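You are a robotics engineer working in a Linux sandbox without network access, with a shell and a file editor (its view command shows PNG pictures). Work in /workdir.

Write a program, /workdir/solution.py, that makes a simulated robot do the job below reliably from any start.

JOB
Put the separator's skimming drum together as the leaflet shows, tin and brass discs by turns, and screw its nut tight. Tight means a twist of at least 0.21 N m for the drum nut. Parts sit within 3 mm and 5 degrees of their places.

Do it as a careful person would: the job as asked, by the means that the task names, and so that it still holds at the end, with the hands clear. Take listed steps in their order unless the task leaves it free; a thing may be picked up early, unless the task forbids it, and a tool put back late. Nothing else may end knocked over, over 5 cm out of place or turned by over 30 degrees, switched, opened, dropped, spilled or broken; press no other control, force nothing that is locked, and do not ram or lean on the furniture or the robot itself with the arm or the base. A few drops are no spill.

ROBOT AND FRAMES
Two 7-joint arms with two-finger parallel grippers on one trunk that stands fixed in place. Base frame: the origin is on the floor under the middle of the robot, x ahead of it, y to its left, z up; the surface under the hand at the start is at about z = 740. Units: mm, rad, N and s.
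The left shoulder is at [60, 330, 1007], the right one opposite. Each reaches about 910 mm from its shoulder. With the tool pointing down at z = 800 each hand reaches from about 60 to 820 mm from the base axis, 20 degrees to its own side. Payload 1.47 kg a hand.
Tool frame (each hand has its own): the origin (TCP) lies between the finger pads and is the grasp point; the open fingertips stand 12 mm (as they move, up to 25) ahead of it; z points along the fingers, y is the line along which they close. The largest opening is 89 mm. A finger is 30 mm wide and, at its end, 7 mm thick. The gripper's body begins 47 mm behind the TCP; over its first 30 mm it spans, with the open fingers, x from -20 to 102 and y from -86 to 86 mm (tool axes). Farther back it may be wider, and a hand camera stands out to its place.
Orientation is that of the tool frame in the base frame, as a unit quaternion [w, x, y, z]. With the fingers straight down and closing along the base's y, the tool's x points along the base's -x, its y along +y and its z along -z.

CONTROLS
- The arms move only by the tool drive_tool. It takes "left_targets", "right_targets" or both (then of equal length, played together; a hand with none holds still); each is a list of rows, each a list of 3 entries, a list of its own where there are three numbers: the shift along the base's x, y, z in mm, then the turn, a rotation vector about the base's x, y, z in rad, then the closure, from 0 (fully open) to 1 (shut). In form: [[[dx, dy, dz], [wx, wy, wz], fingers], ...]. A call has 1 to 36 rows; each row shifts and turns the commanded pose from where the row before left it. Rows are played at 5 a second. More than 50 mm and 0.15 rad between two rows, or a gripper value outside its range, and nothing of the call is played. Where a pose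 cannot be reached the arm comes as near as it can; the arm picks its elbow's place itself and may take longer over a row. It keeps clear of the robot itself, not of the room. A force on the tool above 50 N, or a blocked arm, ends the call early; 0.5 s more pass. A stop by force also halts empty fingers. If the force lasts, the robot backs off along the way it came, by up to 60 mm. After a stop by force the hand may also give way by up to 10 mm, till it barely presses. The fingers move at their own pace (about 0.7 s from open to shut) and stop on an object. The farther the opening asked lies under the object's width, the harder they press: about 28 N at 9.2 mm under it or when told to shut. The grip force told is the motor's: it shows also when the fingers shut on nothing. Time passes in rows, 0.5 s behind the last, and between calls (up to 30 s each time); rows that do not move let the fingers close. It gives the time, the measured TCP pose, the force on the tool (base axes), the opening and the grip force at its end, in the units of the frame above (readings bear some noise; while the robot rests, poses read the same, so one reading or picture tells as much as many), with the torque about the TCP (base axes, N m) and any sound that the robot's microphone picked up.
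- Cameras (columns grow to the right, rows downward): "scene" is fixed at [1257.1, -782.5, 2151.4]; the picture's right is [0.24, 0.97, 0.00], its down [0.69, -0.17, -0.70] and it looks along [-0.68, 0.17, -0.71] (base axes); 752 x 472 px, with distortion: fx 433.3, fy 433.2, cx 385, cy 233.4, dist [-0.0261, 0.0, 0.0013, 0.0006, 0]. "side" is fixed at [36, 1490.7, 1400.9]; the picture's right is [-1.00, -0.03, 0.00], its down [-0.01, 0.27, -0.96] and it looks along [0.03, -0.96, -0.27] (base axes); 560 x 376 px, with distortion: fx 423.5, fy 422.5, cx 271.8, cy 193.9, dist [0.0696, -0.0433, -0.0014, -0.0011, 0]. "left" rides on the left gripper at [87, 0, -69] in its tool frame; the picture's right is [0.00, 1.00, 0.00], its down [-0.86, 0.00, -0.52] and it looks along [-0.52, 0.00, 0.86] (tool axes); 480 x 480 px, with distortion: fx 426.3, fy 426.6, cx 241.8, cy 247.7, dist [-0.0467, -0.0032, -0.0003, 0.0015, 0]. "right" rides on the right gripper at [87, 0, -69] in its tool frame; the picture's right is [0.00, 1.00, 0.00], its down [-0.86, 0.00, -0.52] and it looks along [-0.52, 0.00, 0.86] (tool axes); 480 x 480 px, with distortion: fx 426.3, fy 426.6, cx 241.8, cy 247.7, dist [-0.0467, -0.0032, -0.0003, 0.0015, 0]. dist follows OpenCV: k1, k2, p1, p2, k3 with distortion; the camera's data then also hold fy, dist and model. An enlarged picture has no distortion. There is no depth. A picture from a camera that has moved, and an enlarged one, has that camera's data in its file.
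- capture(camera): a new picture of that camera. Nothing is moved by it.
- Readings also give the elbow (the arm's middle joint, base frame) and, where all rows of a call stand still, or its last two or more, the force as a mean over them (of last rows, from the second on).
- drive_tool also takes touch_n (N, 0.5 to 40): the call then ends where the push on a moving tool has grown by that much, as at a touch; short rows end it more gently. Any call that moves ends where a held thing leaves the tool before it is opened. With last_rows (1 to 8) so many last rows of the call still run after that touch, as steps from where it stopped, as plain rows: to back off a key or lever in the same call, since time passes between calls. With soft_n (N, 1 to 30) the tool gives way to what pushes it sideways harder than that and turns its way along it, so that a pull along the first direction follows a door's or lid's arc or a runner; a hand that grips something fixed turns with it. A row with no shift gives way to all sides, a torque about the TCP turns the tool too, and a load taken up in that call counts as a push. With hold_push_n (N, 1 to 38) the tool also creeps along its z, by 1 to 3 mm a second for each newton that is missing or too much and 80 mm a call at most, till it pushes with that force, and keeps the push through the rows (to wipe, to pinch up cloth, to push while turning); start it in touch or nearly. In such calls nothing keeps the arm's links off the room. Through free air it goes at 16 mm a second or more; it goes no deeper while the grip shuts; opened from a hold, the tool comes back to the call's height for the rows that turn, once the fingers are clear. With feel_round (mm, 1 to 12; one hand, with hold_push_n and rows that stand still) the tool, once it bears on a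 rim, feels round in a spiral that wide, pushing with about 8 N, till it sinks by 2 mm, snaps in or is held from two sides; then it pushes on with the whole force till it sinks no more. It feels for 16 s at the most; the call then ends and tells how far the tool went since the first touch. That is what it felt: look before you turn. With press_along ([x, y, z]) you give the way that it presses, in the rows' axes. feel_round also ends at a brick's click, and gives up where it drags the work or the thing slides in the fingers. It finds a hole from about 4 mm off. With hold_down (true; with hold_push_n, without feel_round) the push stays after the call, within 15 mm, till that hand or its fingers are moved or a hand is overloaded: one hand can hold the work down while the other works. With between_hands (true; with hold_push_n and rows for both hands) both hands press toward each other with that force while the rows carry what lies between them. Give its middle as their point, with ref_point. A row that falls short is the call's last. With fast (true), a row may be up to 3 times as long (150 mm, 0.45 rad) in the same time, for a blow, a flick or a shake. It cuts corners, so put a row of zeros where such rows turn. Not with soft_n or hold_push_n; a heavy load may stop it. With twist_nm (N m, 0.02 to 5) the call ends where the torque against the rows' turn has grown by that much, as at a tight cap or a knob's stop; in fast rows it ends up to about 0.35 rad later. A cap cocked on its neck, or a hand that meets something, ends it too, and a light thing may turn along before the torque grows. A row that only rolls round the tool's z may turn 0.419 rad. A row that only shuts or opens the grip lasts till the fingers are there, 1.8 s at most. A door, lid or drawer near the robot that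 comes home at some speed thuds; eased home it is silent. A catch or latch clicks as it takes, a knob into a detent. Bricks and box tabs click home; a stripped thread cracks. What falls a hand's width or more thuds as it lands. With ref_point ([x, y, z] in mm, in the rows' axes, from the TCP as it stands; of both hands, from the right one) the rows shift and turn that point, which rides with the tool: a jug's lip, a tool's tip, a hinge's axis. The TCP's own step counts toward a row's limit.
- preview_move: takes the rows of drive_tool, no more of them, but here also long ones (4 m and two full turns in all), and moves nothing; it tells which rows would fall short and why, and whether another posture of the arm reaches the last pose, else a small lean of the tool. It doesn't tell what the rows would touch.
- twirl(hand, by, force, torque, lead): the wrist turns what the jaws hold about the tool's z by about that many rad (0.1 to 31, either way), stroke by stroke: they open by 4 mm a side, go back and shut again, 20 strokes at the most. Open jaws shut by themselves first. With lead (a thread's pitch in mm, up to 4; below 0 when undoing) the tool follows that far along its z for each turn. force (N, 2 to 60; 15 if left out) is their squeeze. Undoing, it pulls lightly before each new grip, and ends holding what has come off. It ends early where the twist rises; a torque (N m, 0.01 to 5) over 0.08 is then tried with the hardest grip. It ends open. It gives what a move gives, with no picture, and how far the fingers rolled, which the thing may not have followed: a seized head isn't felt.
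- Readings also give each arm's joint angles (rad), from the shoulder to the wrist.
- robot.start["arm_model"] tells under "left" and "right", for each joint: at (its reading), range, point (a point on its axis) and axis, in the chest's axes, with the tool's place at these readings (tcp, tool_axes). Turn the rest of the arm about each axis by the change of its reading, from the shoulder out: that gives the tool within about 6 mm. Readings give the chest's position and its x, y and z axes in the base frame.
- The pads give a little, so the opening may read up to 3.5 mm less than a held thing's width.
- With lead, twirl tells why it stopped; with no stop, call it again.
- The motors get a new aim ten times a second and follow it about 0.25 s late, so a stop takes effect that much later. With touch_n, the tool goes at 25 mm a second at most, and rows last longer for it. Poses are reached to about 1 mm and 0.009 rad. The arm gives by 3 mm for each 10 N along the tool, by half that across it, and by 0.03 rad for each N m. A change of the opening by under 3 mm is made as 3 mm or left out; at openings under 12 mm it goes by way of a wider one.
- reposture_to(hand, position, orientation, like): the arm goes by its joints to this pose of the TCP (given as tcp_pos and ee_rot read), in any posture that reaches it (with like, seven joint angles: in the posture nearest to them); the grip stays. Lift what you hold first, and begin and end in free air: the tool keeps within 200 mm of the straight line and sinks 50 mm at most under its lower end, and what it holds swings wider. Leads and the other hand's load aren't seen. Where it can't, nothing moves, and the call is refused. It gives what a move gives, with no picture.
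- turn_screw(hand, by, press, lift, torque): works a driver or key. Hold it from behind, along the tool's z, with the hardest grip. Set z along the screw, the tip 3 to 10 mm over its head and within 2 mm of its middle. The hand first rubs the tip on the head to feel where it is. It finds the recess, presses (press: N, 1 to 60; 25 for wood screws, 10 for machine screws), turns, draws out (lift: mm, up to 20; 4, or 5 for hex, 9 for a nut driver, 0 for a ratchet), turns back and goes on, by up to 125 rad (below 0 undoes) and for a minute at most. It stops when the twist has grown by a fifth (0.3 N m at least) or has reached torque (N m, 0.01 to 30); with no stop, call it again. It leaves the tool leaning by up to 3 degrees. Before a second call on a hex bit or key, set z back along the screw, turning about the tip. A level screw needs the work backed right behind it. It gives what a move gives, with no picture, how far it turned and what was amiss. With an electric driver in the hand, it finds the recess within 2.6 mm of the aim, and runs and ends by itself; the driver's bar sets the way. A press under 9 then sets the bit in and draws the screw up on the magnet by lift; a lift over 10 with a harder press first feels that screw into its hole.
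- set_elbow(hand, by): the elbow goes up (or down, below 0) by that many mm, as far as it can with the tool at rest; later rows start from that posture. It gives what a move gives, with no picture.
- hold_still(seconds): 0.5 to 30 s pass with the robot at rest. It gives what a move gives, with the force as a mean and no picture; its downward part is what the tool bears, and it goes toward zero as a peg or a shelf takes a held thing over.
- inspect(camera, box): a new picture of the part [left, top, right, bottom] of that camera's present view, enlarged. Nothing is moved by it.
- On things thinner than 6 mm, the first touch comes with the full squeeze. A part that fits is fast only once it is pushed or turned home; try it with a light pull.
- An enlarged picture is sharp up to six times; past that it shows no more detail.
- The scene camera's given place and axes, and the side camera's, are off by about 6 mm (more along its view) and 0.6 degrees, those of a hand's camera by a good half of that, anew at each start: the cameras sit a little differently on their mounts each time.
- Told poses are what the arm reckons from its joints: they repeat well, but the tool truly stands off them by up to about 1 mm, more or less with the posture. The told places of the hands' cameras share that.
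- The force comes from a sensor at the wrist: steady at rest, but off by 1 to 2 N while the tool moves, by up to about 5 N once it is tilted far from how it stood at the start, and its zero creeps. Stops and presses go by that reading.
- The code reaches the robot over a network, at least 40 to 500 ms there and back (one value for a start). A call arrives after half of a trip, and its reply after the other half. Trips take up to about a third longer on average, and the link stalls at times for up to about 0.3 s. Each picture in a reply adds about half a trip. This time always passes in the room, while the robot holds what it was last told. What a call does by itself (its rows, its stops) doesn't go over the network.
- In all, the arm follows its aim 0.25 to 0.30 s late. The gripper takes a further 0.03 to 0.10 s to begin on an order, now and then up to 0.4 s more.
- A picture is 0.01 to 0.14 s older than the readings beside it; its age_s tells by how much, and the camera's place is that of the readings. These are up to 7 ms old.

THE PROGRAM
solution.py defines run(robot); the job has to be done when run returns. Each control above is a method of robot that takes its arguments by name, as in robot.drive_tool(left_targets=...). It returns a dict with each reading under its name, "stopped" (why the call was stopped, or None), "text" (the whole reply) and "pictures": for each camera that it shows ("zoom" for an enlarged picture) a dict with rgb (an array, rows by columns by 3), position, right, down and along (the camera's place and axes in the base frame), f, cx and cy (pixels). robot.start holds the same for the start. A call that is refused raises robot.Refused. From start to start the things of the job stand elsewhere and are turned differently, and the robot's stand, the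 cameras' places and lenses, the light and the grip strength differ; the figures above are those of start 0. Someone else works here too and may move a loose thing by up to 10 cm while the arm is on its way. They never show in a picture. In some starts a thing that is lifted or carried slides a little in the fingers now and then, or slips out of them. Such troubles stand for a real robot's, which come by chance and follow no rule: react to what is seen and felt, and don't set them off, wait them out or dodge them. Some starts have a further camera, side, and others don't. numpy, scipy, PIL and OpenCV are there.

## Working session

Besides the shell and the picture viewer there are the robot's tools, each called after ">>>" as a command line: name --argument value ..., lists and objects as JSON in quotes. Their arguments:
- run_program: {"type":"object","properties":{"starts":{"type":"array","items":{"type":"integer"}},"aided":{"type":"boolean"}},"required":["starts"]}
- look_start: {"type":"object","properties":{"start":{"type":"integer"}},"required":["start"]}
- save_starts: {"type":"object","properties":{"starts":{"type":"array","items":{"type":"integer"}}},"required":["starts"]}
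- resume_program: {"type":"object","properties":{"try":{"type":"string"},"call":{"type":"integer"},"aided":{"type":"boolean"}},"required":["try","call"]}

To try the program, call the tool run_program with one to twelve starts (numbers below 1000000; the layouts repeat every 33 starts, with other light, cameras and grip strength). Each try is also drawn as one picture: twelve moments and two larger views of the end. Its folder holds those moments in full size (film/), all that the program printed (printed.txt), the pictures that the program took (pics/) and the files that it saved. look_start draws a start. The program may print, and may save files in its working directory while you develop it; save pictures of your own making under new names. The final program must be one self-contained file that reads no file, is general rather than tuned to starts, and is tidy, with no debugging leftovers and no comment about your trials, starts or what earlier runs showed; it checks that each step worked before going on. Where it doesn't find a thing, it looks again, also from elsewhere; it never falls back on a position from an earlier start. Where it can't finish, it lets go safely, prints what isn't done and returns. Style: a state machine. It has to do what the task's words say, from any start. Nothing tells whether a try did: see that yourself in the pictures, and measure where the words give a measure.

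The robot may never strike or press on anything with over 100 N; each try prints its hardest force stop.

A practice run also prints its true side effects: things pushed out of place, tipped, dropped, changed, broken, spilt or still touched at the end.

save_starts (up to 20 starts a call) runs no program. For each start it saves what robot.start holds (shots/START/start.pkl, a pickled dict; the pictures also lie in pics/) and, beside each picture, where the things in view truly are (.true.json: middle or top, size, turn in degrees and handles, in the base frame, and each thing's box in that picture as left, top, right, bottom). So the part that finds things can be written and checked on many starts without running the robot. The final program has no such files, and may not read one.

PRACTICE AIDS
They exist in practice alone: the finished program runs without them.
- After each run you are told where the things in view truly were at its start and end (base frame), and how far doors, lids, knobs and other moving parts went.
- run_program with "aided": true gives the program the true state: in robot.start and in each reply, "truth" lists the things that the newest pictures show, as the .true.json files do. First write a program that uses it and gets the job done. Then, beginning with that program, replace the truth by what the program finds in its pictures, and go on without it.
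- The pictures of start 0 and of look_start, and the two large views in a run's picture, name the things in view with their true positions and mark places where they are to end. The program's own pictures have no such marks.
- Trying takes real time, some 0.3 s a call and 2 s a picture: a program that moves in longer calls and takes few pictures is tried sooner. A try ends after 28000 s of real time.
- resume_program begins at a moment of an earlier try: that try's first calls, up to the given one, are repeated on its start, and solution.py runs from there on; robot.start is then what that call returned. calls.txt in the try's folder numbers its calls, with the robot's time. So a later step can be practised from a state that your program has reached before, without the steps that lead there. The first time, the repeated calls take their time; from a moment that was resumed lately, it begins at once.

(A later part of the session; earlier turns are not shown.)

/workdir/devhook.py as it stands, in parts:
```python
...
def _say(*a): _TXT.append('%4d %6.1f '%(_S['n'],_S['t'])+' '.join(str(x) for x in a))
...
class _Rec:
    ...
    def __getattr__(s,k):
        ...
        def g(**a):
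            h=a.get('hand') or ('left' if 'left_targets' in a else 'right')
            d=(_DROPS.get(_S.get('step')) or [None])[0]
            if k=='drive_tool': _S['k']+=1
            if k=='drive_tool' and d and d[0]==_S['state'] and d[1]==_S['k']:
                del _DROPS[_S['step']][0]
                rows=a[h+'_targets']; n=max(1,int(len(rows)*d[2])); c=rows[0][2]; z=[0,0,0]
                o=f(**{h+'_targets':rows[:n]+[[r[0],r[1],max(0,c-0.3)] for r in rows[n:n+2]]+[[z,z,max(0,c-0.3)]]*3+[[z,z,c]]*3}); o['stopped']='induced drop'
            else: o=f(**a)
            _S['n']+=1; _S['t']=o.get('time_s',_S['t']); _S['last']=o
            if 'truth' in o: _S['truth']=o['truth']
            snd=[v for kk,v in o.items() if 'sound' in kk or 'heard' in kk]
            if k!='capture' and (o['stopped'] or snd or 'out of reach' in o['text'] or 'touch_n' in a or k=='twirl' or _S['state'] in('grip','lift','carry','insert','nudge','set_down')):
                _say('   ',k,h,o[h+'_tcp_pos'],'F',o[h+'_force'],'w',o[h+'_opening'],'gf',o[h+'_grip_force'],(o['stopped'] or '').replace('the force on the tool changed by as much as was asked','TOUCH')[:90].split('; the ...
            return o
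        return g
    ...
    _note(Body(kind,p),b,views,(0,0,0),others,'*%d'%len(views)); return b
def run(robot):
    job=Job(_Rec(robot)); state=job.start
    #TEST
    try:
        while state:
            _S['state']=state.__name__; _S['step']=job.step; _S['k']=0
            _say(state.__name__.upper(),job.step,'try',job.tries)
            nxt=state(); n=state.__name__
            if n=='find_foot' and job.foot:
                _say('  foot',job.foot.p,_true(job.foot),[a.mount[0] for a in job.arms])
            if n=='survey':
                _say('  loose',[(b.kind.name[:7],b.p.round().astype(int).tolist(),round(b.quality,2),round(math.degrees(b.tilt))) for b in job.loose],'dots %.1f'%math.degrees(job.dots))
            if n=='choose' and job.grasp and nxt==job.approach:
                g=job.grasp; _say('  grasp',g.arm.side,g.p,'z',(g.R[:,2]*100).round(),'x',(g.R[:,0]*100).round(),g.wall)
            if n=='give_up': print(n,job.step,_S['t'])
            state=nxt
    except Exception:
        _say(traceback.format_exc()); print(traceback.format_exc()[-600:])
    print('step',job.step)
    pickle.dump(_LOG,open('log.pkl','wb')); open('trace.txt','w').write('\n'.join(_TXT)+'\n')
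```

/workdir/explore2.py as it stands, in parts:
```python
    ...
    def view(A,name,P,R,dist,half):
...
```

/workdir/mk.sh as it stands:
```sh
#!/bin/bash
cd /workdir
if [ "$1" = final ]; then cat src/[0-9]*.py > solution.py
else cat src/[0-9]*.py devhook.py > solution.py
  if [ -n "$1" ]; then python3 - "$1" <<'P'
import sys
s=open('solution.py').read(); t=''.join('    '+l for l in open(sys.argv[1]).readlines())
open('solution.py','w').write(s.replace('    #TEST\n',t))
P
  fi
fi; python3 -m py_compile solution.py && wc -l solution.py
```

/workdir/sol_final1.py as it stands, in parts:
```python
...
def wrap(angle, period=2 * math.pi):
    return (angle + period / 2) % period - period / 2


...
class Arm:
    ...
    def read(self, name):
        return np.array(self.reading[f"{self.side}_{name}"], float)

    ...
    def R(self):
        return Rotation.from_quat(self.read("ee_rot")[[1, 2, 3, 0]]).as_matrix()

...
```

>>> run_program --starts '[100,101,102,103,104,105,106,107,108,109,110,111]' --aided false

```text
start 100: the program ran to its end; ended at 770 s after 398 calls; force stops 0; side effects: none; picture: runs/036_start100/film.png
truly, at the start (base frame, mm): sealing ring middle [730.0, 30.0, 762.0], turned -90.0 degrees; tin disc middle [555.0, 25.0, 775.0], turned -90.0 degrees; brass disc middle [555.0, -205.0, 775.0], turned -90.0 degrees; tin disc middle [555.0, 115.0, 775.0], turned -90.0 degrees; brass disc middle [555.0, -295.0, 775.0], turned -90.0 degrees; tin disc middle [640.0, 25.0, 775.0], turned -90.0 degrees; brass disc middle [640.0, -205.0, 775.0], turned -90.0 degrees; tin disc middle [640.0, 115.0, 775.0], turned -90.0 degrees; dividing disc middle [640.0, -295.0, 779.0], turned -90.0 degrees; drum hood middle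 [760.0, -215.0, 781.0], turned -107.0 degrees; drum nut middle [725.0, -90.0, 758.0], turned -90.0 degrees; drum foot middle [600.0, -90.0, 800.0], turned -90.0 degrees; drying board middle [640.0, -90.0, 763.0], turned -90.0 degrees
truly, at the end (base frame, mm): sealing ring middle [601.0, -90.0, 774.0], turned -138.0 degrees; tin disc middle [601.0, -90.0, 794.0], turned -91.0 degrees; brass disc middle [601.0, -90.0, 798.0], turned -91.0 degrees; tin disc middle [600.0, -90.0, 810.0], turned -93.0 degrees; brass disc middle [601.0, -90.0, 806.0], turned -93.0 degrees; tin disc middle [600.0, -90.0, 786.0], turned -92.0 degrees; brass disc middle [601.0, -90.0, 790.0], turned -91.0 degrees; tin disc middle [601.0, -90.0, 802.0], turned -93.0 degrees; dividing disc middle [601.0, -90.0, 818.0], turned -92.0 degrees; drum hood middle [600.0, -90.0, 805.0], turned -105.0 degrees; drum nut middle [600.0, -90.0, 841.0], turned -124.0 degrees; key dish middle [765.0, 640.0, 856.0], turned -77.0 degrees; work kitchen light switch middle [901.0, 410.0, 1100.0], turned to 14.0 degrees (shut 0.0, open 14.0); drum foot middle [600.0, -90.0, 800.0], turned -93.0 degrees; shoe brush drawer middle [709.0, 655.0, 739.0], slid to 0.0 (shut 0.0, open 192.0); drying board middle [640.0, -90.0, 763.0], turned -90.0 degrees
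truly, parts that move: work kitchen light switch turns from 0 (shut) to 14 (open) degrees: 14 at the start, 14 to 14 on the way, 14 at the end; shoe brush drawer slides from 0 (shut) to 192 (open) mm: 0 at the start, 0 to 0 on the way, 0 at the end; brown mailer back wall turns from 90 (shut) to 0 (open) degrees: 0 at the start, 0 to 0 on the way, 0 at the end; brown mailer front wall turns from 90 (shut) to 0 (open) degrees: 0 at the start, 0 to 0 on the way, 0 at the end; brown mailer lid turns from 90 (shut) to 0 (open) degrees: 0 at the start, 0 to 0 on the way, 0 at the end

start 101: the program ran to its end; ended at 565 s after 276 calls; force stops 0; side effects: none; picture: runs/036_start101/film.png
truly, at the start (base frame, mm): sealing ring middle [730.0, 130.0, 762.0], turned -90.0 degrees; tin disc middle [555.0, 125.0, 775.0], turned -90.0 degrees; brass disc middle [555.0, -105.0, 775.0], turned -90.0 degrees; tin disc middle [555.0, 215.0, 775.0], turned -90.0 degrees; brass disc middle [555.0, -195.0, 775.0], turned -90.0 degrees; tin disc middle [640.0, 125.0, 775.0], turned -90.0 degrees; brass disc middle [640.0, -105.0, 775.0], turned -90.0 degrees; tin disc middle [640.0, 215.0, 775.0], turned -90.0 degrees; dividing disc middle [640.0, -195.0, 779.0], turned -90.0 degrees; drum hood middle [730.0, -84.0, 781.0], turned -56.0 degrees; drum nut middle [772.0, 40.0, 758.0], turned 51.0 degrees; drum foot middle [600.0, 10.0, 800.0], turned -90.0 degrees; drying board middle [640.0, 10.0, 763.0], turned -90.0 degrees
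truly, at the end (base frame, mm): sealing ring middle [599.0, 10.0, 774.0], turned -97.0 degrees; tin disc middle [600.0, 11.0, 794.0], turned -90.0 degrees; brass disc middle [600.0, 11.0, 798.0], turned -90.0 degrees; tin disc middle [600.0, 10.0, 810.0], turned -99.0 degrees; brass disc middle [600.0, 10.0, 806.0], turned -92.0 degrees; tin disc middle [600.0, 10.0, 786.0], turned -88.0 degrees; brass disc middle [600.0, 11.0, 790.0], turned -90.0 degrees; tin disc middle [600.0, 11.0, 802.0], turned -91.0 degrees; dividing disc middle [599.0, 10.0, 818.0], turned 172.0 degrees; drum hood middle [601.0, 11.0, 805.0], turned -57.0 degrees; drum nut middle [600.0, 10.0, 841.0], turned 20.0 degrees; work kitchen light switch middle [901.0, 510.0, 1100.0], turned to 14.0 degrees (shut 0.0, open 14.0); hall light switch middle [901.0, 605.0, 1100.0], turned to 14.0 degrees (shut 0.0, open 14.0); key dish middle [765.0, 740.0, 856.0], turned -77.0 degrees
truly, parts that move: brown mailer back wall turns from 90 (shut) to 0 (open) degrees: 0 at the start, 0 to 0 on the way, 0 at the end; brown mailer front wall turns from 90 (shut) to 0 (open) degrees: 0 at the start, 0 to 0 on the way, 0 at the end; brown mailer lid turns from 90 (shut) to 0 (open) degrees: 0 at the start, 0 to 0 on the way, 0 at the end; work kitchen light switch turns from 0 (shut) to 14 (open) degrees: 14 at the start, 14 to 14 on the way, 14 at the end; hall light switch turns from 0 (shut) to 14 (open) degrees: 14 at the start, 14 to 14 on the way, 14 at the end

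start 102: the program ran to its end; ended at 556 s after 274 calls; force stops 0; side effects: none; picture: runs/036_start102/film.png
truly, at the start (base frame, mm): sealing ring middle [730.0, 80.0, 762.0], turned -90.0 degrees; tin disc middle [555.0, 75.0, 775.0], turned -90.0 degrees; brass disc middle [555.0, -155.0, 775.0], turned -90.0 degrees; tin disc middle [555.0, 165.0, 775.0], turned -90.0 degrees; brass disc middle [555.0, -245.0, 775.0], turned -90.0 degrees; tin disc middle [640.0, 75.0, 775.0], turned -90.0 degrees; brass disc middle [640.0, -155.0, 775.0], turned -90.0 degrees; tin disc middle [640.0, 165.0, 775.0], turned -90.0 degrees; dividing disc middle [640.0, -245.0, 779.0], turned -90.0 degrees; drum hood middle [748.0, -127.0, 781.0], turned 95.0 degrees; drum nut middle [764.0, -36.0, 758.0], turned -62.0 degrees; drum foot middle [600.0, -40.0, 800.0], turned -90.0 degrees; drying board middle [640.0, -40.0, 763.0], turned -90.0 degrees
truly, at the end (base frame, mm): sealing ring middle [599.0, -40.0, 774.0], turned -87.0 degrees; tin disc middle [600.0, -40.0, 794.0], turned -90.0 degrees; brass disc middle [600.0, -40.0, 798.0], turned -90.0 degrees; tin disc middle [600.0, -40.0, 810.0], turned -88.0 degrees; brass disc middle [600.0, -40.0, 806.0], turned -89.0 degrees; tin disc middle [599.0, -40.0, 786.0], turned -90.0 degrees; brass disc middle [600.0, -41.0, 790.0], turned -90.0 degrees; tin disc middle [600.0, -40.0, 802.0], turned -90.0 degrees; dividing disc middle [600.0, -40.0, 818.0], turned -80.0 degrees; drum hood middle [601.0, -41.0, 805.0], turned 96.0 degrees; drum nut middle [600.0, -40.0, 841.0], turned -93.0 degrees; drum foot middle [600.0, -40.0, 800.0], turned -90.0 degrees; shoe brush drawer middle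 [709.0, 705.0, 739.0], slid to 0.0 (shut 0.0, open 192.0); drying board middle [640.0, -40.0, 763.0], turned -90.0 degrees
truly, parts that move: shoe brush drawer slides from 0 (shut) to 192 (open) mm: 0 at the start, 0 to 0 on the way, 0 at the end; brown mailer left inner wall turns from 90 (shut) to 0 (open) degrees: 0 at the start, 0 to 0 on the way, 0 at the end; brown mailer left outer wall turns from 90 (shut) to 0 (open) degrees: 0 at the start, 0 to 0 on the way, 0 at the end; brown mailer left front ear turns from 90 (shut) to 0 (open) degrees: -0 at the start, -0 to -0 on the way, -0 at the end; brown mailer back wall turns from 90 (shut) to 0 (open) degrees: 0 at the start, 0 to 0 on the way, 0 at the end

start 103: the program ran to its end; ended at 560 s after 273 calls; force stops 0; side effects: none; picture: runs/036_start103/film.png
truly, at the start (base frame, mm): sealing ring middle [730.0, 130.0, 762.0], turned -90.0 degrees; tin disc middle [555.0, 125.0, 775.0], turned -90.0 degrees; brass disc middle [555.0, -105.0, 775.0], turned -90.0 degrees; tin disc middle [555.0, 215.0, 775.0], turned -90.0 degrees; brass disc middle [555.0, -195.0, 775.0], turned -90.0 degrees; tin disc middle [640.0, 125.0, 775.0], turned -90.0 degrees; brass disc middle [640.0, -105.0, 775.0], turned -90.0 degrees; tin disc middle [640.0, 215.0, 775.0], turned -90.0 degrees; dividing disc middle [640.0, -195.0, 779.0], turned -90.0 degrees; drum hood middle [757.0, -155.0, 781.0], turned -106.0 degrees; drum nut middle [767.0, 30.0, 758.0], turned -73.0 degrees; drum foot middle [600.0, 10.0, 800.0], turned -90.0 degrees; drying board middle [640.0, 10.0, 763.0], turned -90.0 degrees
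truly, at the end (base frame, mm): sealing ring middle [600.0, 9.0, 774.0], turned -96.0 degrees; brass disc middle [600.0, 10.0, 798.0], turned -88.0 degrees; brass disc middle [600.0, 10.0, 806.0], turned -88.0 degrees; brass disc middle [600.0, 10.0, 790.0], turned -88.0 degrees; dividing disc middle [600.0, 11.0, 818.0], turned -87.0 degrees; drum hood middle [600.0, 9.0, 805.0], turned -104.0 degrees; drum nut middle [600.0, 10.0, 841.0], turned -107.0 degrees; work kitchen light switch middle [901.0, 510.0, 1100.0], turned to 14.0 degrees (shut 0.0, open 14.0); hall light switch middle [901.0, 605.0, 1100.0], turned to 14.0 degrees (shut 0.0, open 14.0); key dish middle [765.0, 740.0, 856.0], turned -77.0 degrees; drum foot middle [600.0, 10.0, 800.0], turned -88.0 degrees
truly, parts that move: work kitchen light switch turns from 0 (shut) to 14 (open) degrees: 14 at the start, 14 to 14 on the way, 14 at the end; hall light switch turns from 0 (shut) to 14 (open) degrees: 14 at the start, 14 to 14 on the way, 14 at the end; brown mailer back wall turns from 90 (shut) to 0 (open) degrees: 0 at the start, 0 to 0 on the way, 0 at the end; brown mailer front wall turns from 90 (shut) to 0 (open) degrees: 0 at the start, 0 to 0 on the way, 0 at the end; brown mailer lid turns from 90 (shut) to 0 (open) degrees: 0 at the start, 0 to 0 on the way, 0 at the end

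start 104: the program ran to its end; ended at 547 s after 273 calls; force stops 0; side effects: none; picture: runs/036_start104/film.png
truly, at the start (base frame, mm): sealing ring middle [730.0, 180.0, 762.0], turned -90.0 degrees; tin disc middle [555.0, 175.0, 775.0], turned -90.0 degrees; brass disc middle [555.0, -55.0, 775.0], turned -90.0 degrees; tin disc middle [555.0, 265.0, 775.0], turned -90.0 degrees; brass disc middle [555.0, -145.0, 775.0], turned -90.0 degrees; tin disc middle [640.0, 175.0, 775.0], turned -90.0 degrees; brass disc middle [640.0, -55.0, 775.0], turned -90.0 degrees; tin disc middle [640.0, 265.0, 775.0], turned -90.0 degrees; dividing disc middle [640.0, -145.0, 779.0], turned -90.0 degrees; drum hood middle [737.0, -79.0, 781.0], turned -80.0 degrees; drum nut middle [775.0, 12.0, 758.0], turned -38.0 degrees; drum foot middle [600.0, 60.0, 800.0], turned -90.0 degrees; drying board middle [640.0, 60.0, 763.0], turned -90.0 degrees
truly, at the end (base frame, mm): sealing ring middle [600.0, 60.0, 774.0], turned -90.0 degrees; tin disc middle [600.0, 60.0, 794.0], turned -89.0 degrees; brass disc middle [600.0, 60.0, 798.0], turned -89.0 degrees; tin disc middle [600.0, 61.0, 810.0], turned -89.0 degrees; brass disc middle [601.0, 61.0, 806.0], turned -90.0 degrees; tin disc middle [601.0, 60.0, 786.0], turned -89.0 degrees; brass disc middle [601.0, 60.0, 790.0], turned -90.0 degrees; tin disc middle [600.0, 61.0, 802.0], turned -89.0 degrees; dividing disc middle [601.0, 60.0, 818.0], turned -88.0 degrees; drum hood middle [600.0, 60.0, 805.0], turned -78.0 degrees; drum nut middle [600.0, 60.0, 841.0], turned -68.0 degrees; work kitchen light switch middle [901.0, 560.0, 1100.0], turned to 14.0 degrees (shut 0.0, open 14.0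); drum foot middle [600.0, 60.0, 800.0], turned -88.0 degrees; drying board middle [640.0, 60.0, 763.0], turned -90.0 degrees; hall light switch middle [901.0, 655.0, 1100.0], turned to 14.0 degrees (shut 0.0, open 14.0)
truly, parts that move: work kitchen light switch turns from 0 (shut) to 14 (open) degrees: 14 at the start, 14 to 14 on the way, 14 at the end; hall light switch turns from 0 (shut) to 14 (open) degrees: 14 at the start, 14 to 14 on the way, 14 at the end; brown mailer right back ear turns from 90 (shut) to 0 (open) degrees: 0 at the start, 0 to 0 on the way, 0 at the end; brown mailer right front ear turns from 90 (shut) to 0 (open) degrees: -0 at the start, -0 to -0 on the way, -0 at the end; brown mailer right outer wall turns from 90 (shut) to 0 (open) degrees: 0 at the start, 0 to 0 on the way, 0 at the end; brown mailer right lid wing turns from 90 (shut) to 0 (open) degrees: 0 at the start, 0 to 0 on the way, 0 at the end

start 105: the program ran to its end; ended at 635 s after 278 calls; force stops 0; side effects: none; picture: runs/036_start105/film.png
truly, at the start (base frame, mm): sealing ring middle [730.0, 130.0, 762.0], turned -90.0 degrees; tin disc middle [555.0, 125.0, 775.0], turned -90.0 degrees; brass disc middle [555.0, -105.0, 775.0], turned -90.0 degrees; tin disc middle [555.0, 215.0, 775.0], turned -90.0 degrees; brass disc middle [555.0, -195.0, 775.0], turned -90.0 degrees; tin disc middle [640.0, 125.0, 775.0], turned -90.0 degrees; brass disc middle [640.0, -105.0, 775.0], turned -90.0 degrees; tin disc middle [640.0, 215.0, 775.0], turned -90.0 degrees; dividing disc middle [640.0, -195.0, 779.0], turned -90.0 degrees; drum hood middle [736.0, -179.0, 781.0], turned 150.0 degrees; drum nut middle [764.0, -24.0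, 758.0], turned -123.0 degrees; drum foot middle [600.0, 10.0, 800.0], turned -90.0 degrees; drying board middle [640.0, 10.0, 763.0], turned -90.0 degrees
truly, at the end (base frame, mm): sealing ring middle [600.0, 11.0, 774.0], turned -89.0 degrees; tin disc middle [601.0, 10.0, 794.0], turned -89.0 degrees; brass disc middle [601.0, 10.0, 798.0], turned -88.0 degrees; tin disc middle [601.0, 10.0, 810.0], turned -89.0 degrees; brass disc middle [601.0, 10.0, 806.0], turned -91.0 degrees; tin disc middle [600.0, 10.0, 786.0], turned -90.0 degrees; brass disc middle [601.0, 10.0, 790.0], turned -91.0 degrees; tin disc middle [601.0, 10.0, 802.0], turned -89.0 degrees; dividing disc middle [601.0, 10.0, 818.0], turned -90.0 degrees; drum hood middle [601.0, 10.0, 805.0], turned 150.0 degrees; work kitchen light switch middle [901.0, 510.0, 1100.0], turned to 14.0 degrees (shut 0.0, open 14.0); hall light switch middle [901.0, 605.0, 1100.0], turned to 14.0 degrees (shut 0.0, open 14.0); key dish middle [765.0, 740.0, 856.0], turned -77.0 degrees
truly, parts that move: work kitchen light switch turns from 0 (shut) to 14 (open) degrees: 14 at the start, 14 to 14 on the way, 14 at the end; hall light switch turns from 0 (shut) to 14 (open) degrees: 14 at the start, 14 to 14 on the way, 14 at the end; brown mailer front wall turns from 90 (shut) to 0 (open) degrees: 0 at the start, 0 to 0 on the way, 0 at the end; brown mailer lid turns from 90 (shut) to 0 (open) degrees: 0 at the start, 0 to 0 on the way, 0 at the end; brown mailer right front ear turns from 90 (shut) to 0 (open) degrees: -0 at the start, -0 to -0 on the way, -0 at the end; brown mailer right outer wall turns from 90 (shut) to 0 (open) degrees: 0 at the start, 0 to 0 on the way, 0 at the end; brown mailer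 right lid wing turns from 90 (shut) to 0 (open) degrees: 0 at the start, 0 to 0 on the way, 0 at the end

start 106: the program ran to its end; ended at 594 s after 276 calls; force stops 0; side effects: none; picture: runs/036_start106/film.png
truly, at the start (base frame, mm): sealing ring middle [730.0, 130.0, 762.0], turned -90.0 degrees; tin disc middle [555.0, 125.0, 775.0], turned -90.0 degrees; brass disc middle [555.0, -105.0, 775.0], turned -90.0 degrees; tin disc middle [555.0, 215.0, 775.0], turned -90.0 degrees; brass disc middle [555.0, -195.0, 775.0], turned -90.0 degrees; tin disc middle [640.0, 125.0, 775.0], turned -90.0 degrees; brass disc middle [640.0, -105.0, 775.0], turned -90.0 degrees; tin disc middle [640.0, 215.0, 775.0], turned -90.0 degrees; dividing disc middle [640.0, -195.0, 779.0], turned -90.0 degrees; drum hood middle [757.0, -160.0, 781.0], turned -55.0 degrees; drum nut middle [772.0, -29.0, 758.0], turned -86.0 degrees; key dish middle [765.0, 740.0, 856.0], turned -77.0 degrees; shoe brush middle [712.0, 758.0, 752.0], turned -90.0 degrees; shoe brush drawer middle [709.0, 755.0, 739.0], slid to 0.0 (shut 0.0, open 192.0)
truly, at the end (base frame, mm): sealing ring middle [600.0, 9.0, 774.0], turned -92.0 degrees; tin disc middle [600.0, 9.0, 794.0], turned -91.0 degrees; brass disc middle [600.0, 9.0, 798.0], turned -91.0 degrees; tin disc middle [600.0, 9.0, 810.0], turned -98.0 degrees; brass disc middle [600.0, 9.0, 806.0], turned -91.0 degrees; tin disc middle [600.0, 9.0, 786.0], turned -91.0 degrees; brass disc middle [600.0, 9.0, 790.0], turned -91.0 degrees; tin disc middle [600.0, 9.0, 802.0], turned -91.0 degrees; dividing disc middle [600.0, 9.0, 818.0], turned -91.0 degrees; drum hood middle [599.0, 10.0, 805.0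], turned -56.0 degrees; drum nut middle [600.0, 10.0, 841.0], turned -118.0 degrees; work kitchen light switch middle [901.0, 510.0, 1100.0], turned to 14.0 degrees (shut 0.0, open 14.0)
truly, parts that move: shoe brush drawer slides from 0 (shut) to 192 (open) mm: 0 at the start, 0 to 0 on the way, 0 at the end; work kitchen light switch turns from 0 (shut) to 14 (open) degrees: 14 at the start, 14 to 14 on the way, 14 at the end

start 107: the program ran to its end; ended at 552 s after 274 calls; force stops 0; side effects: none; picture: runs/036_start107/film.png
truly, at the start (base frame, mm): sealing ring middle [730.0, 180.0, 762.0], turned -90.0 degrees; tin disc middle [555.0, 175.0, 775.0], turned -90.0 degrees; brass disc middle [555.0, -55.0, 775.0], turned -90.0 degrees; tin disc middle [555.0, 265.0, 775.0], turned -90.0 degrees; brass disc middle [555.0, -145.0, 775.0], turned -90.0 degrees; tin disc middle [640.0, 175.0, 775.0], turned -90.0 degrees; brass disc middle [640.0, -55.0, 775.0], turned -90.0 degrees; tin disc middle [640.0, 265.0, 775.0], turned -90.0 degrees; dividing disc middle [640.0, -145.0, 779.0], turned -90.0 degrees; drum hood middle [743.0, -90.0, 781.0], turned -7.0 degrees; drum nut middle [770.0, 17.0, 758.0], turned 76.0 degrees; key dish middle [765.0, 790.0, 856.0], turned -77.0 degrees; shoe brush middle [712.0, 808.0, 752.0], turned -90.0 degrees; shoe brush drawer middle [709.0, 805.0, 739.0], slid to 0.0 (shut 0.0, open 192.0)
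truly, at the end (base frame, mm): sealing ring middle [599.0, 60.0, 774.0], turned -90.0 degrees; tin disc middle [600.0, 59.0, 794.0], turned -89.0 degrees; brass disc middle [600.0, 59.0, 798.0], turned -89.0 degrees; tin disc middle [600.0, 59.0, 810.0], turned -86.0 degrees; brass disc middle [600.0, 59.0, 806.0], turned -89.0 degrees; tin disc middle [600.0, 60.0, 786.0], turned -88.0 degrees; brass disc middle [600.0, 59.0, 790.0], turned -88.0 degrees; tin disc middle [600.0, 60.0, 802.0], turned -88.0 degrees; dividing disc middle [600.0, 60.0, 818.0], turned -88.0 degrees; drum hood middle [599.0, 59.0, 805.0], turned -6.0 degrees; drum nut middle [600.0, 60.0, 841.0], turned 40.0 degrees; work kitchen light switch middle [901.0, 560.0, 1100.0], turned to 14.0 degrees (shut 0.0, open 14.0); drum foot middle [600.0, 60.0, 800.0], turned -88.0 degrees; drying board middle [640.0, 60.0, 763.0], turned -90.0 degrees; hall light switch middle [901.0, 655.0, 1100.0], turned to 14.0 degrees (shut 0.0, open 14.0)
truly, parts that move: shoe brush drawer slides from 0 (shut) to 192 (open) mm: 0 at the start, 0 to 0 on the way, 0 at the end; work kitchen light switch turns from 0 (shut) to 14 (open) degrees: 14 at the start, 14 to 14 on the way, 14 at the end; hall light switch turns from 0 (shut) to 14 (open) degrees: 14 at the start, 14 to 14 on the way, 14 at the end; brown mailer right back ear turns from 90 (shut) to 0 (open) degrees: 0 at the start, 0 to 0 on the way, 0 at the end; brown mailer right front ear turns from 90 (shut) to 0 (open) degrees: -0 at the start, -0 to -0 on the way, -0 at the end; brown mailer right outer wall turns from 90 (shut) to 0 (open) degrees: 0 at the start, 0 to 0 on the way, 0 at the end; brown mailer right lid wing turns from 90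 (shut) to 0 (open) degrees: 0 at the start, 0 to 0 on the way, 0 at the end

start 108: the program ran to its end; ended at 544 s after 281 calls; force stops 0; side effects: none; picture: runs/036_start108/film.png
truly, at the start (base frame, mm): sealing ring middle [730.0, 230.0, 762.0], turned -90.0 degrees; tin disc middle [555.0, 225.0, 775.0], turned -90.0 degrees; brass disc middle [555.0, -5.0, 775.0], turned -90.0 degrees; tin disc middle [555.0, 315.0, 775.0], turned -90.0 degrees; brass disc middle [555.0, -95.0, 775.0], turned -90.0 degrees; tin disc middle [640.0, 225.0, 775.0], turned -90.0 degrees; brass disc middle [640.0, -5.0, 775.0], turned -90.0 degrees; tin disc middle [640.0, 315.0, 775.0], turned -90.0 degrees; dividing disc middle [640.0, -95.0, 779.0], turned -90.0 degrees; drum hood middle [759.0, -46.0, 781.0], turned 16.0 degrees; drum nut middle [775.0, 61.0, 758.0], turned -149.0 degrees; drum foot middle [600.0, 110.0, 800.0], turned -90.0 degrees
truly, at the end (base frame, mm): sealing ring middle [600.0, 110.0, 774.0], turned -99.0 degrees; tin disc middle [600.0, 109.0, 794.0], turned -90.0 degrees; brass disc middle [600.0, 109.0, 798.0], turned -88.0 degrees; tin disc middle [600.0, 109.0, 810.0], turned -87.0 degrees; brass disc middle [600.0, 109.0, 806.0], turned -88.0 degrees; tin disc middle [600.0, 110.0, 786.0], turned -89.0 degrees; brass disc middle [600.0, 109.0, 790.0], turned -88.0 degrees; tin disc middle [600.0, 109.0, 802.0], turned -85.0 degrees; dividing disc middle [600.0, 109.0, 818.0], turned 32.0 degrees; drum hood middle [600.0, 110.0, 805.0], turned 18.0 degrees; drum nut middle [600.0, 110.0, 841.0], turned -178.0 degrees; drum foot middle [600.0, 110.0, 800.0], turned -89.0 degrees; drying board middle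 [640.0, 110.0, 763.0], turned -90.0 degrees; work kitchen light switch middle [901.0, 610.0, 1100.0], turned to 14.0 degrees (shut 0.0, open 14.0)
truly, parts that move: work kitchen light switch turns from 0 (shut) to 14 (open) degrees: 14 at the start, 14 to 14 on the way, 14 at the end

start 109: the program ran to its end; ended at 577 s after 273 calls; force stops 0; side effects: none; picture: runs/036_start109/film.png
truly, at the start (base frame, mm): sealing ring middle [730.0, 130.0, 762.0], turned -90.0 degrees; tin disc middle [555.0, 125.0, 775.0], turned -90.0 degrees; brass disc middle [555.0, -105.0, 775.0], turned -90.0 degrees; tin disc middle [555.0, 215.0, 775.0], turned -90.0 degrees; brass disc middle [555.0, -195.0, 775.0], turned -90.0 degrees; tin disc middle [640.0, 125.0, 775.0], turned -90.0 degrees; brass disc middle [640.0, -105.0, 775.0], turned -90.0 degrees; tin disc middle [640.0, 215.0, 775.0], turned -90.0 degrees; dividing disc middle [640.0, -195.0, 779.0], turned -90.0 degrees; drum hood middle [751.0, -167.0, 781.0], turned -174.0 degrees; drum nut middle [769.0, -10.0, 758.0], turned -67.0 degrees; drum foot middle [600.0, 10.0, 800.0], turned -90.0 degrees; drying board middle [640.0, 10.0, 763.0], turned -90.0 degrees
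truly, at the end (base frame, mm): sealing ring middle [600.0, 10.0, 774.0], turned -93.0 degrees; tin disc middle [600.0, 10.0, 794.0], turned -91.0 degrees; brass disc middle [600.0, 10.0, 798.0], turned -91.0 degrees; tin disc middle [600.0, 9.0, 810.0], turned -90.0 degrees; brass disc middle [600.0, 10.0, 806.0], turned -91.0 degrees; tin disc middle [600.0, 9.0, 786.0], turned -90.0 degrees; brass disc middle [600.0, 9.0, 790.0], turned -90.0 degrees; tin disc middle [600.0, 10.0, 802.0], turned -91.0 degrees; dividing disc middle [600.0, 9.0, 818.0], turned -90.0 degrees; drum hood middle [599.0, 10.0, 805.0], turned -173.0 degrees; drum nut middle [600.0, 10.0, 841.0], turned -101.0 degrees
truly, parts that move: brown mailer left front ear turns from 90 (shut) to 0 (open) degrees: -0 at the start, -0 to -0 on the way, -0 at the end; brown mailer back wall turns from 90 (shut) to 0 (open) degrees: 0 at the start, 0 to 0 on the way, 0 at the end; brown mailer front wall turns from 90 (shut) to 0 (open) degrees: 0 at the start, 0 to 0 on the way, 0 at the end; brown mailer lid turns from 90 (shut) to 0 (open) degrees: 0 at the start, 0 to 0 on the way, 0 at the end

start 110: the program ran to its end; ended at 571 s after 289 calls; force stops 0; side effects: none; picture: runs/036_start110/film.png
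truly, at the start (base frame, mm): sealing ring middle [730.0, 180.0, 762.0], turned -90.0 degrees; tin disc middle [555.0, 175.0, 775.0], turned -90.0 degrees; brass disc middle [555.0, -55.0, 775.0], turned -90.0 degrees; tin disc middle [555.0, 265.0, 775.0], turned -90.0 degrees; brass disc middle [555.0, -145.0, 775.0], turned -90.0 degrees; tin disc middle [640.0, 175.0, 775.0], turned -90.0 degrees; brass disc middle [640.0, -55.0, 775.0], turned -90.0 degrees; tin disc middle [640.0, 265.0, 775.0], turned -90.0 degrees; dividing disc middle [640.0, -145.0, 779.0], turned -90.0 degrees; drum hood middle [722.0, -98.0, 781.0], turned 104.0 degrees; drum nut middle [756.0, 108.0, 758.0], turned 49.0 degrees; drum foot middle [600.0, 60.0, 800.0], turned -90.0 degrees; drying board middle [640.0, 60.0, 763.0], turned -90.0 degrees
truly, at the end (base frame, mm): sealing ring middle [599.0, 59.0, 774.0], turned -97.0 degrees; tin disc middle [599.0, 60.0, 794.0], turned -93.0 degrees; brass disc middle [599.0, 59.0, 798.0], turned -91.0 degrees; tin disc middle [599.0, 59.0, 810.0], turned -90.0 degrees; brass disc middle [599.0, 59.0, 806.0], turned -91.0 degrees; tin disc middle [599.0, 59.0, 786.0], turned -91.0 degrees; brass disc middle [599.0, 59.0, 790.0], turned -92.0 degrees; tin disc middle [599.0, 59.0, 802.0], turned -91.0 degrees; dividing disc middle [600.0, 59.0, 818.0], turned -93.0 degrees; drum hood middle [600.0, 59.0, 805.0], turned 102.0 degrees; drum nut middle [600.0, 60.0, 841.0], turned -6.0 degrees; work kitchen light switch middle [901.0, 560.0, 1100.0], turned to 14.0 degrees (shut 0.0, open 14.0); drum foot middle [600.0, 60.0, 800.0], turned -89.0 degrees; drying board middle [640.0, 60.0, 763.0], turned -90.0 degrees; hall light switch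 middle [901.0, 655.0, 1100.0], turned to 14.0 degrees (shut 0.0, open 14.0)
truly, parts that move: brown mailer right back ear turns from 90 (shut) to 0 (open) degrees: 0 at the start, 0 to 0 on the way, 0 at the end; brown mailer right front ear turns from 90 (shut) to 0 (open) degrees: -0 at the start, -0 to -0 on the way, -0 at the end; brown mailer right outer wall turns from 90 (shut) to 0 (open) degrees: 0 at the start, 0 to 0 on the way, 0 at the end; brown mailer right lid wing turns from 90 (shut) to 0 (open) degrees: 0 at the start, 0 to 0 on the way, 0 at the end; work kitchen light switch turns from 0 (shut) to 14 (open) degrees: 14 at the start, 14 to 14 on the way, 14 at the end; hall light switch turns from 0 (shut) to 14 (open) degrees: 14 at the start, 14 to 14 on the way, 14 at the end

start 111: the program ran to its end; ended at 559 s after 276 calls; force stops 0; side effects: none; picture: runs/036_start111/film.png
truly, at the start (base frame, mm): sealing ring middle [730.0, 130.0, 762.0], turned -90.0 degrees; tin disc middle [555.0, 125.0, 775.0], turned -90.0 degrees; brass disc middle [555.0, -105.0, 775.0], turned -90.0 degrees; tin disc middle [555.0, 215.0, 775.0], turned -90.0 degrees; brass disc middle [555.0, -195.0, 775.0], turned -90.0 degrees; tin disc middle [640.0, 125.0, 775.0], turned -90.0 degrees; brass disc middle [640.0, -105.0, 775.0], turned -90.0 degrees; tin disc middle [640.0, 215.0, 775.0], turned -90.0 degrees; dividing disc middle [640.0, -195.0, 779.0], turned -90.0 degrees; drum hood middle [724.0, -207.0, 781.0], turned -66.0 degrees; drum nut middle [725.0, 10.0, 758.0], turned -90.0 degrees; drum foot middle [600.0, 10.0, 800.0], turned -90.0 degrees
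truly, at the end (base frame, mm): sealing ring middle [600.0, 10.0, 774.0], turned -95.0 degrees; dividing disc middle [600.0, 11.0, 818.0], turned -90.0 degrees; drum hood middle [601.0, 11.0, 805.0], turned -65.0 degrees; drum nut middle [600.0, 10.0, 841.0], turned -118.0 degrees; key dish middle [765.0, 740.0, 856.0], turned -77.0 degrees; drum foot middle [600.0, 10.0, 800.0], turned -89.0 degrees
truly, parts that move: brown mailer back wall turns from 90 (shut) to 0 (open) degrees: 0 at the start, 0 to 0 on the way, 0 at the end; brown mailer front wall turns from 90 (shut) to 0 (open) degrees: 0 at the start, 0 to 0 on the way, 0 at the end; brown mailer lid turns from 90 (shut) to 0 (open) degrees: 0 at the start, 0 to 0 on the way, 0 at the end; brown mailer right front ear turns from 90 (shut) to 0 (open) degrees: -0 at the start, -0 to -0 on the way, -0 at the end; brown mailer tuck flap turns from 90 (shut) to 0 (open) degrees: 0 at the start, 0 to 0 on the way, 0 at the end
```

```bash
cd /workdir && md5sum solution.py && for s in 100 101 102 103 104 105 106 107 108 109 110 111; do echo "$s printed:[$(cat runs/036_start$s/printed.txt)] twirls: $(grep -c twirl runs/036_start$s/calls.txt) pics: $(ls runs/036_start$s/pics/*.png | wc -l)"; done; ls runs/036_start100 runs/036_start100/film; ls runs/036_start100/pics | head -8; tail -22 runs/036_start105/calls.txt; ls view | head -50
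```

```text
0a44be22f81faeb63bc09a45f0926fdc  solution.py
100 printed:[] twirls: 3 pics: 100
101 printed:[] twirls: 3 pics: 73
102 printed:[] twirls: 3 pics: 73
103 printed:[] twirls: 3 pics: 73
104 printed:[] twirls: 3 pics: 73
105 printed:[] twirls: 3 pics: 75
106 printed:[] twirls: 3 pics: 73
107 printed:[] twirls: 3 pics: 73
108 printed:[] twirls: 3 pics: 75
109 printed:[] twirls: 3 pics: 73
110 printed:[] twirls: 3 pics: 78
111 printed:[] twirls: 3 pics: 73
runs/036_start100:
calls.txt
film
film.png
pics
printed.txt
solution.py

runs/036_start100/film:
00_0s.png
01_27s.png
02_68s.png
03_90s.png
04_117s.png
05_169s.png
06_213s.png
07_299s.png
08_373s.png
09_462s.png
10_705s.png
11_770s.png
000_left.json
000_left.png
000_right.json
000_right.png
000_scene.json
000_scene.png
000_side.json
000_side.png
257 452.9 s drive_tool
258 454.8 s drive_tool
259 506.7 s twirl
260 508.0 s drive_tool
261 509.2 s drive_tool
262 512.8 s drive_tool
263 513.1 s capture
264 514.9 s drive_tool
265 516.7 s drive_tool
266 568.9 s twirl
267 570.2 s drive_tool
268 571.5 s drive_tool
269 575.0 s drive_tool
270 575.4 s capture
271 577.1 s drive_tool
272 578.8 s drive_tool
273 626.8 s twirl
274 628.1 s drive_tool
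275 629.4 s drive_tool
276 630.9 s drive_tool
277 631.2 s capture
278 634.6 s drive_tool
a.png
hands.png
leaf.png
m.png
scenes.png
```

View /workdir/runs/036_start105/film.png

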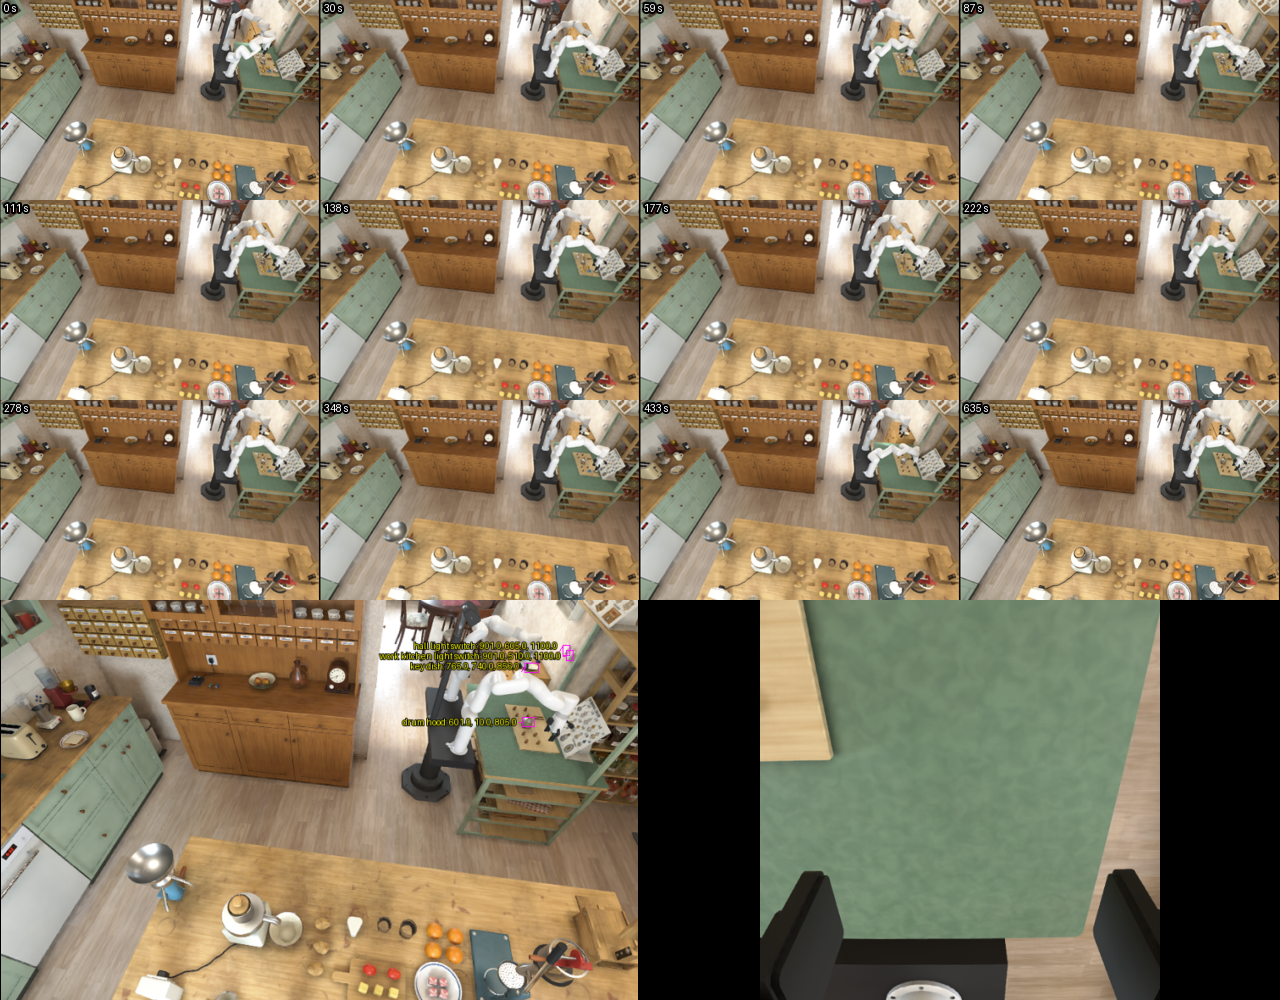

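```bash
cd /workdir && cat > ends.py <<'P'
import sys,glob,cv2,numpy as np,os
ims=[]
for d in sorted(glob.glob(f'runs/{sys.argv[1]}_start*')):
    f=sorted(glob.glob(d+'/pics/*_left.png')+glob.glob(d+'/pics/*_right.png'))[-1]
    im=cv2.imread(f)[130:400,120:360]; im=cv2.resize(im,None,fx=1.1,fy=1.1)
    cv2.putText(im,d.split('start')[1],(4,16),0,0.6,(0,0,255),2); ims.append(im)
while len(ims)%6: ims.append(ims[0]*0)
cv2.imwrite('view/ends.png',np.vstack([np.hstack(ims[i:i+6]) for i in range(0,len(ims),6)]))
P
python3 ends.py 036; ls runs/036_start105/pics | tail -4; python3 -c "
import cv2;print(cv2.imread('view/leaf.png').shape)"
```

```text
312_right.json
312_right.png
320_right.json
320_right.png
(1440, 1440, 3)
```

View /workdir/view/ends.png

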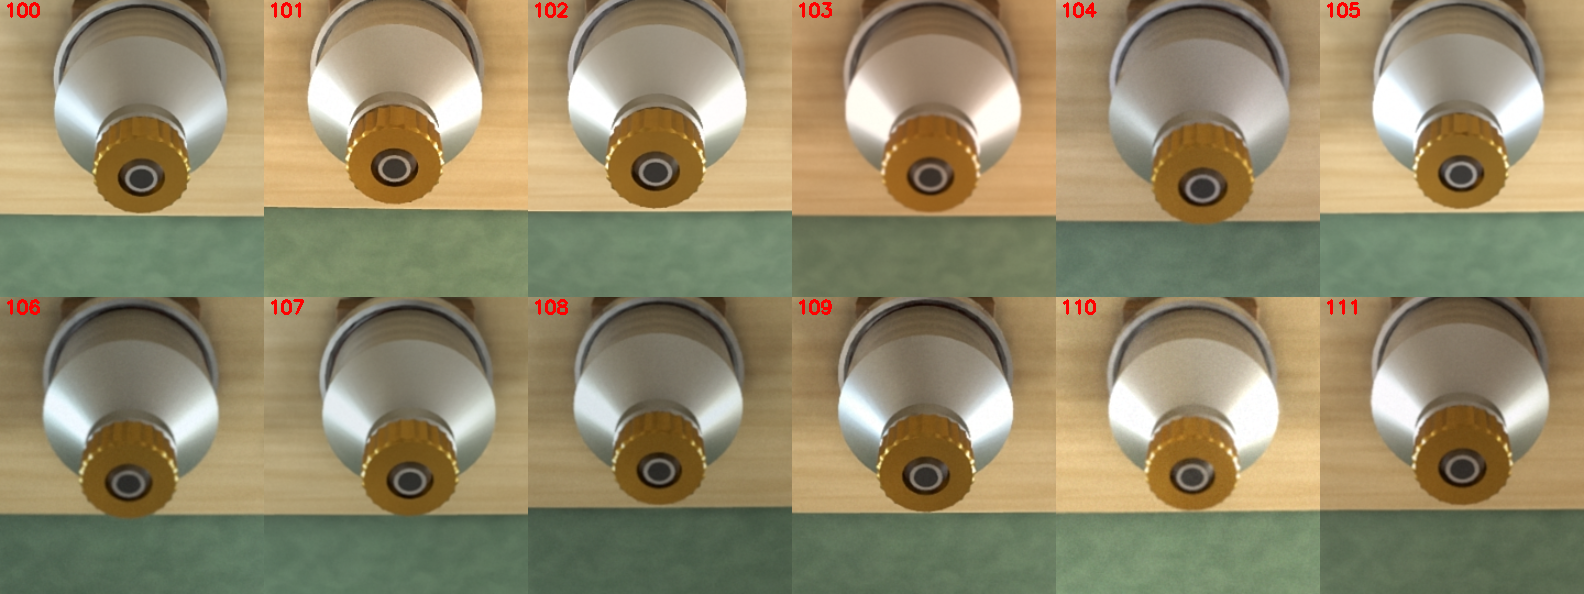

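View /workdir/view/leaf.png

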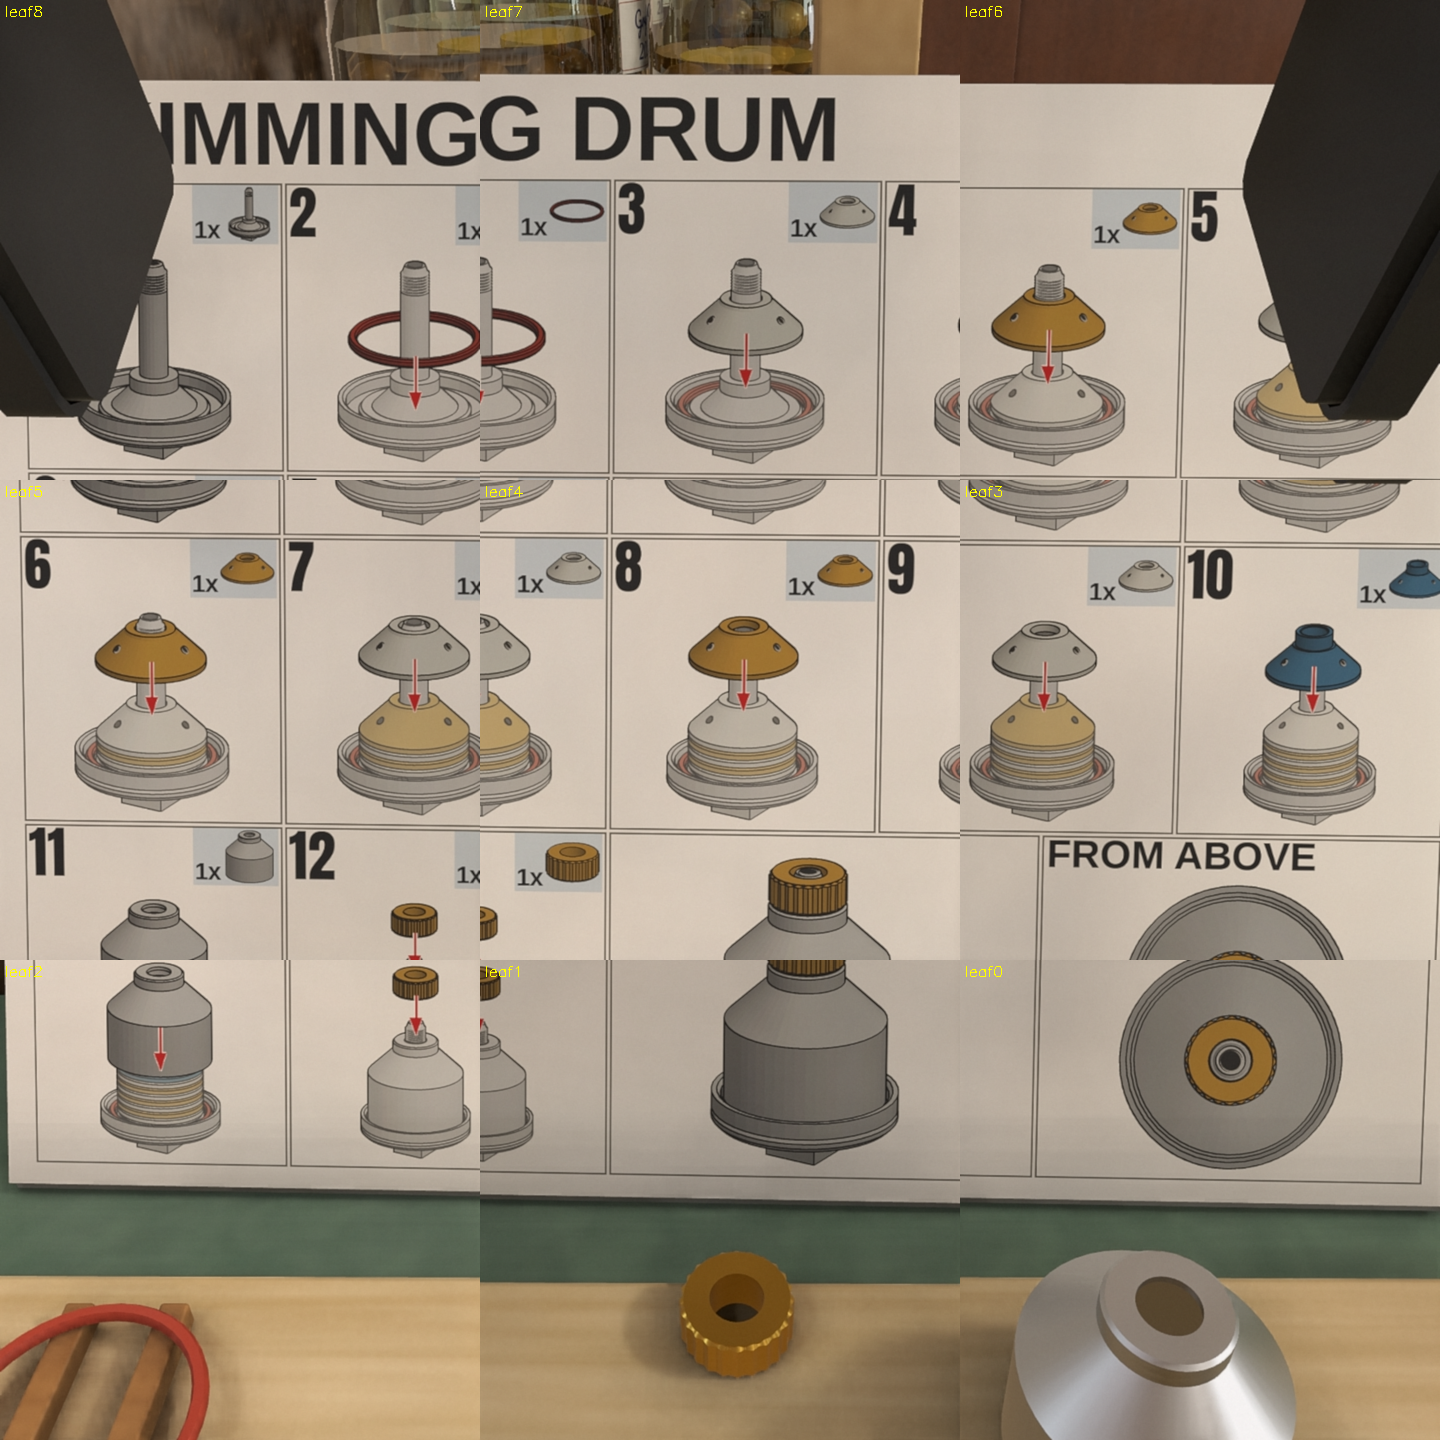

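```bash
cd /workdir && python3 - <<'P'
s=open('devhook.py').read()
s=s.replace("""            if 'truth' in o: _S['truth']=o['truth']
""","""            if 'truth' in o:
                _S['truth']=o['truth']
                y=[(round(t['centre'][2]),round(t['yaw'])) for t in sorted(o['truth'] or [],key=lambda t:t['centre'][2]) if 'disc' in t['name'] and abs(t['centre'][0]-600)<8]
                if y and y!=_S.get('yaws'): _S['yaws']=y; _say('   yaws',y)
""")
s=s.replace("""def run(robot):
""","""_tbd=turned_by_dots
def turned_by_dots(disc,view,others=()):
    b=_tbd(disc,view,others)
    if _S['state'] not in ('survey',): _say('  dots',view.n,None if b is None else round(math.degrees(wrap(math.atan2(b.R[1,0],b.R[0,0])+math.pi/2,2*math.pi/3))-90,1))
    return b
def run(robot):
""")
open('devhook.py','w').write(s)
P
./mk.sh
```

```text
1255 solution.py
```

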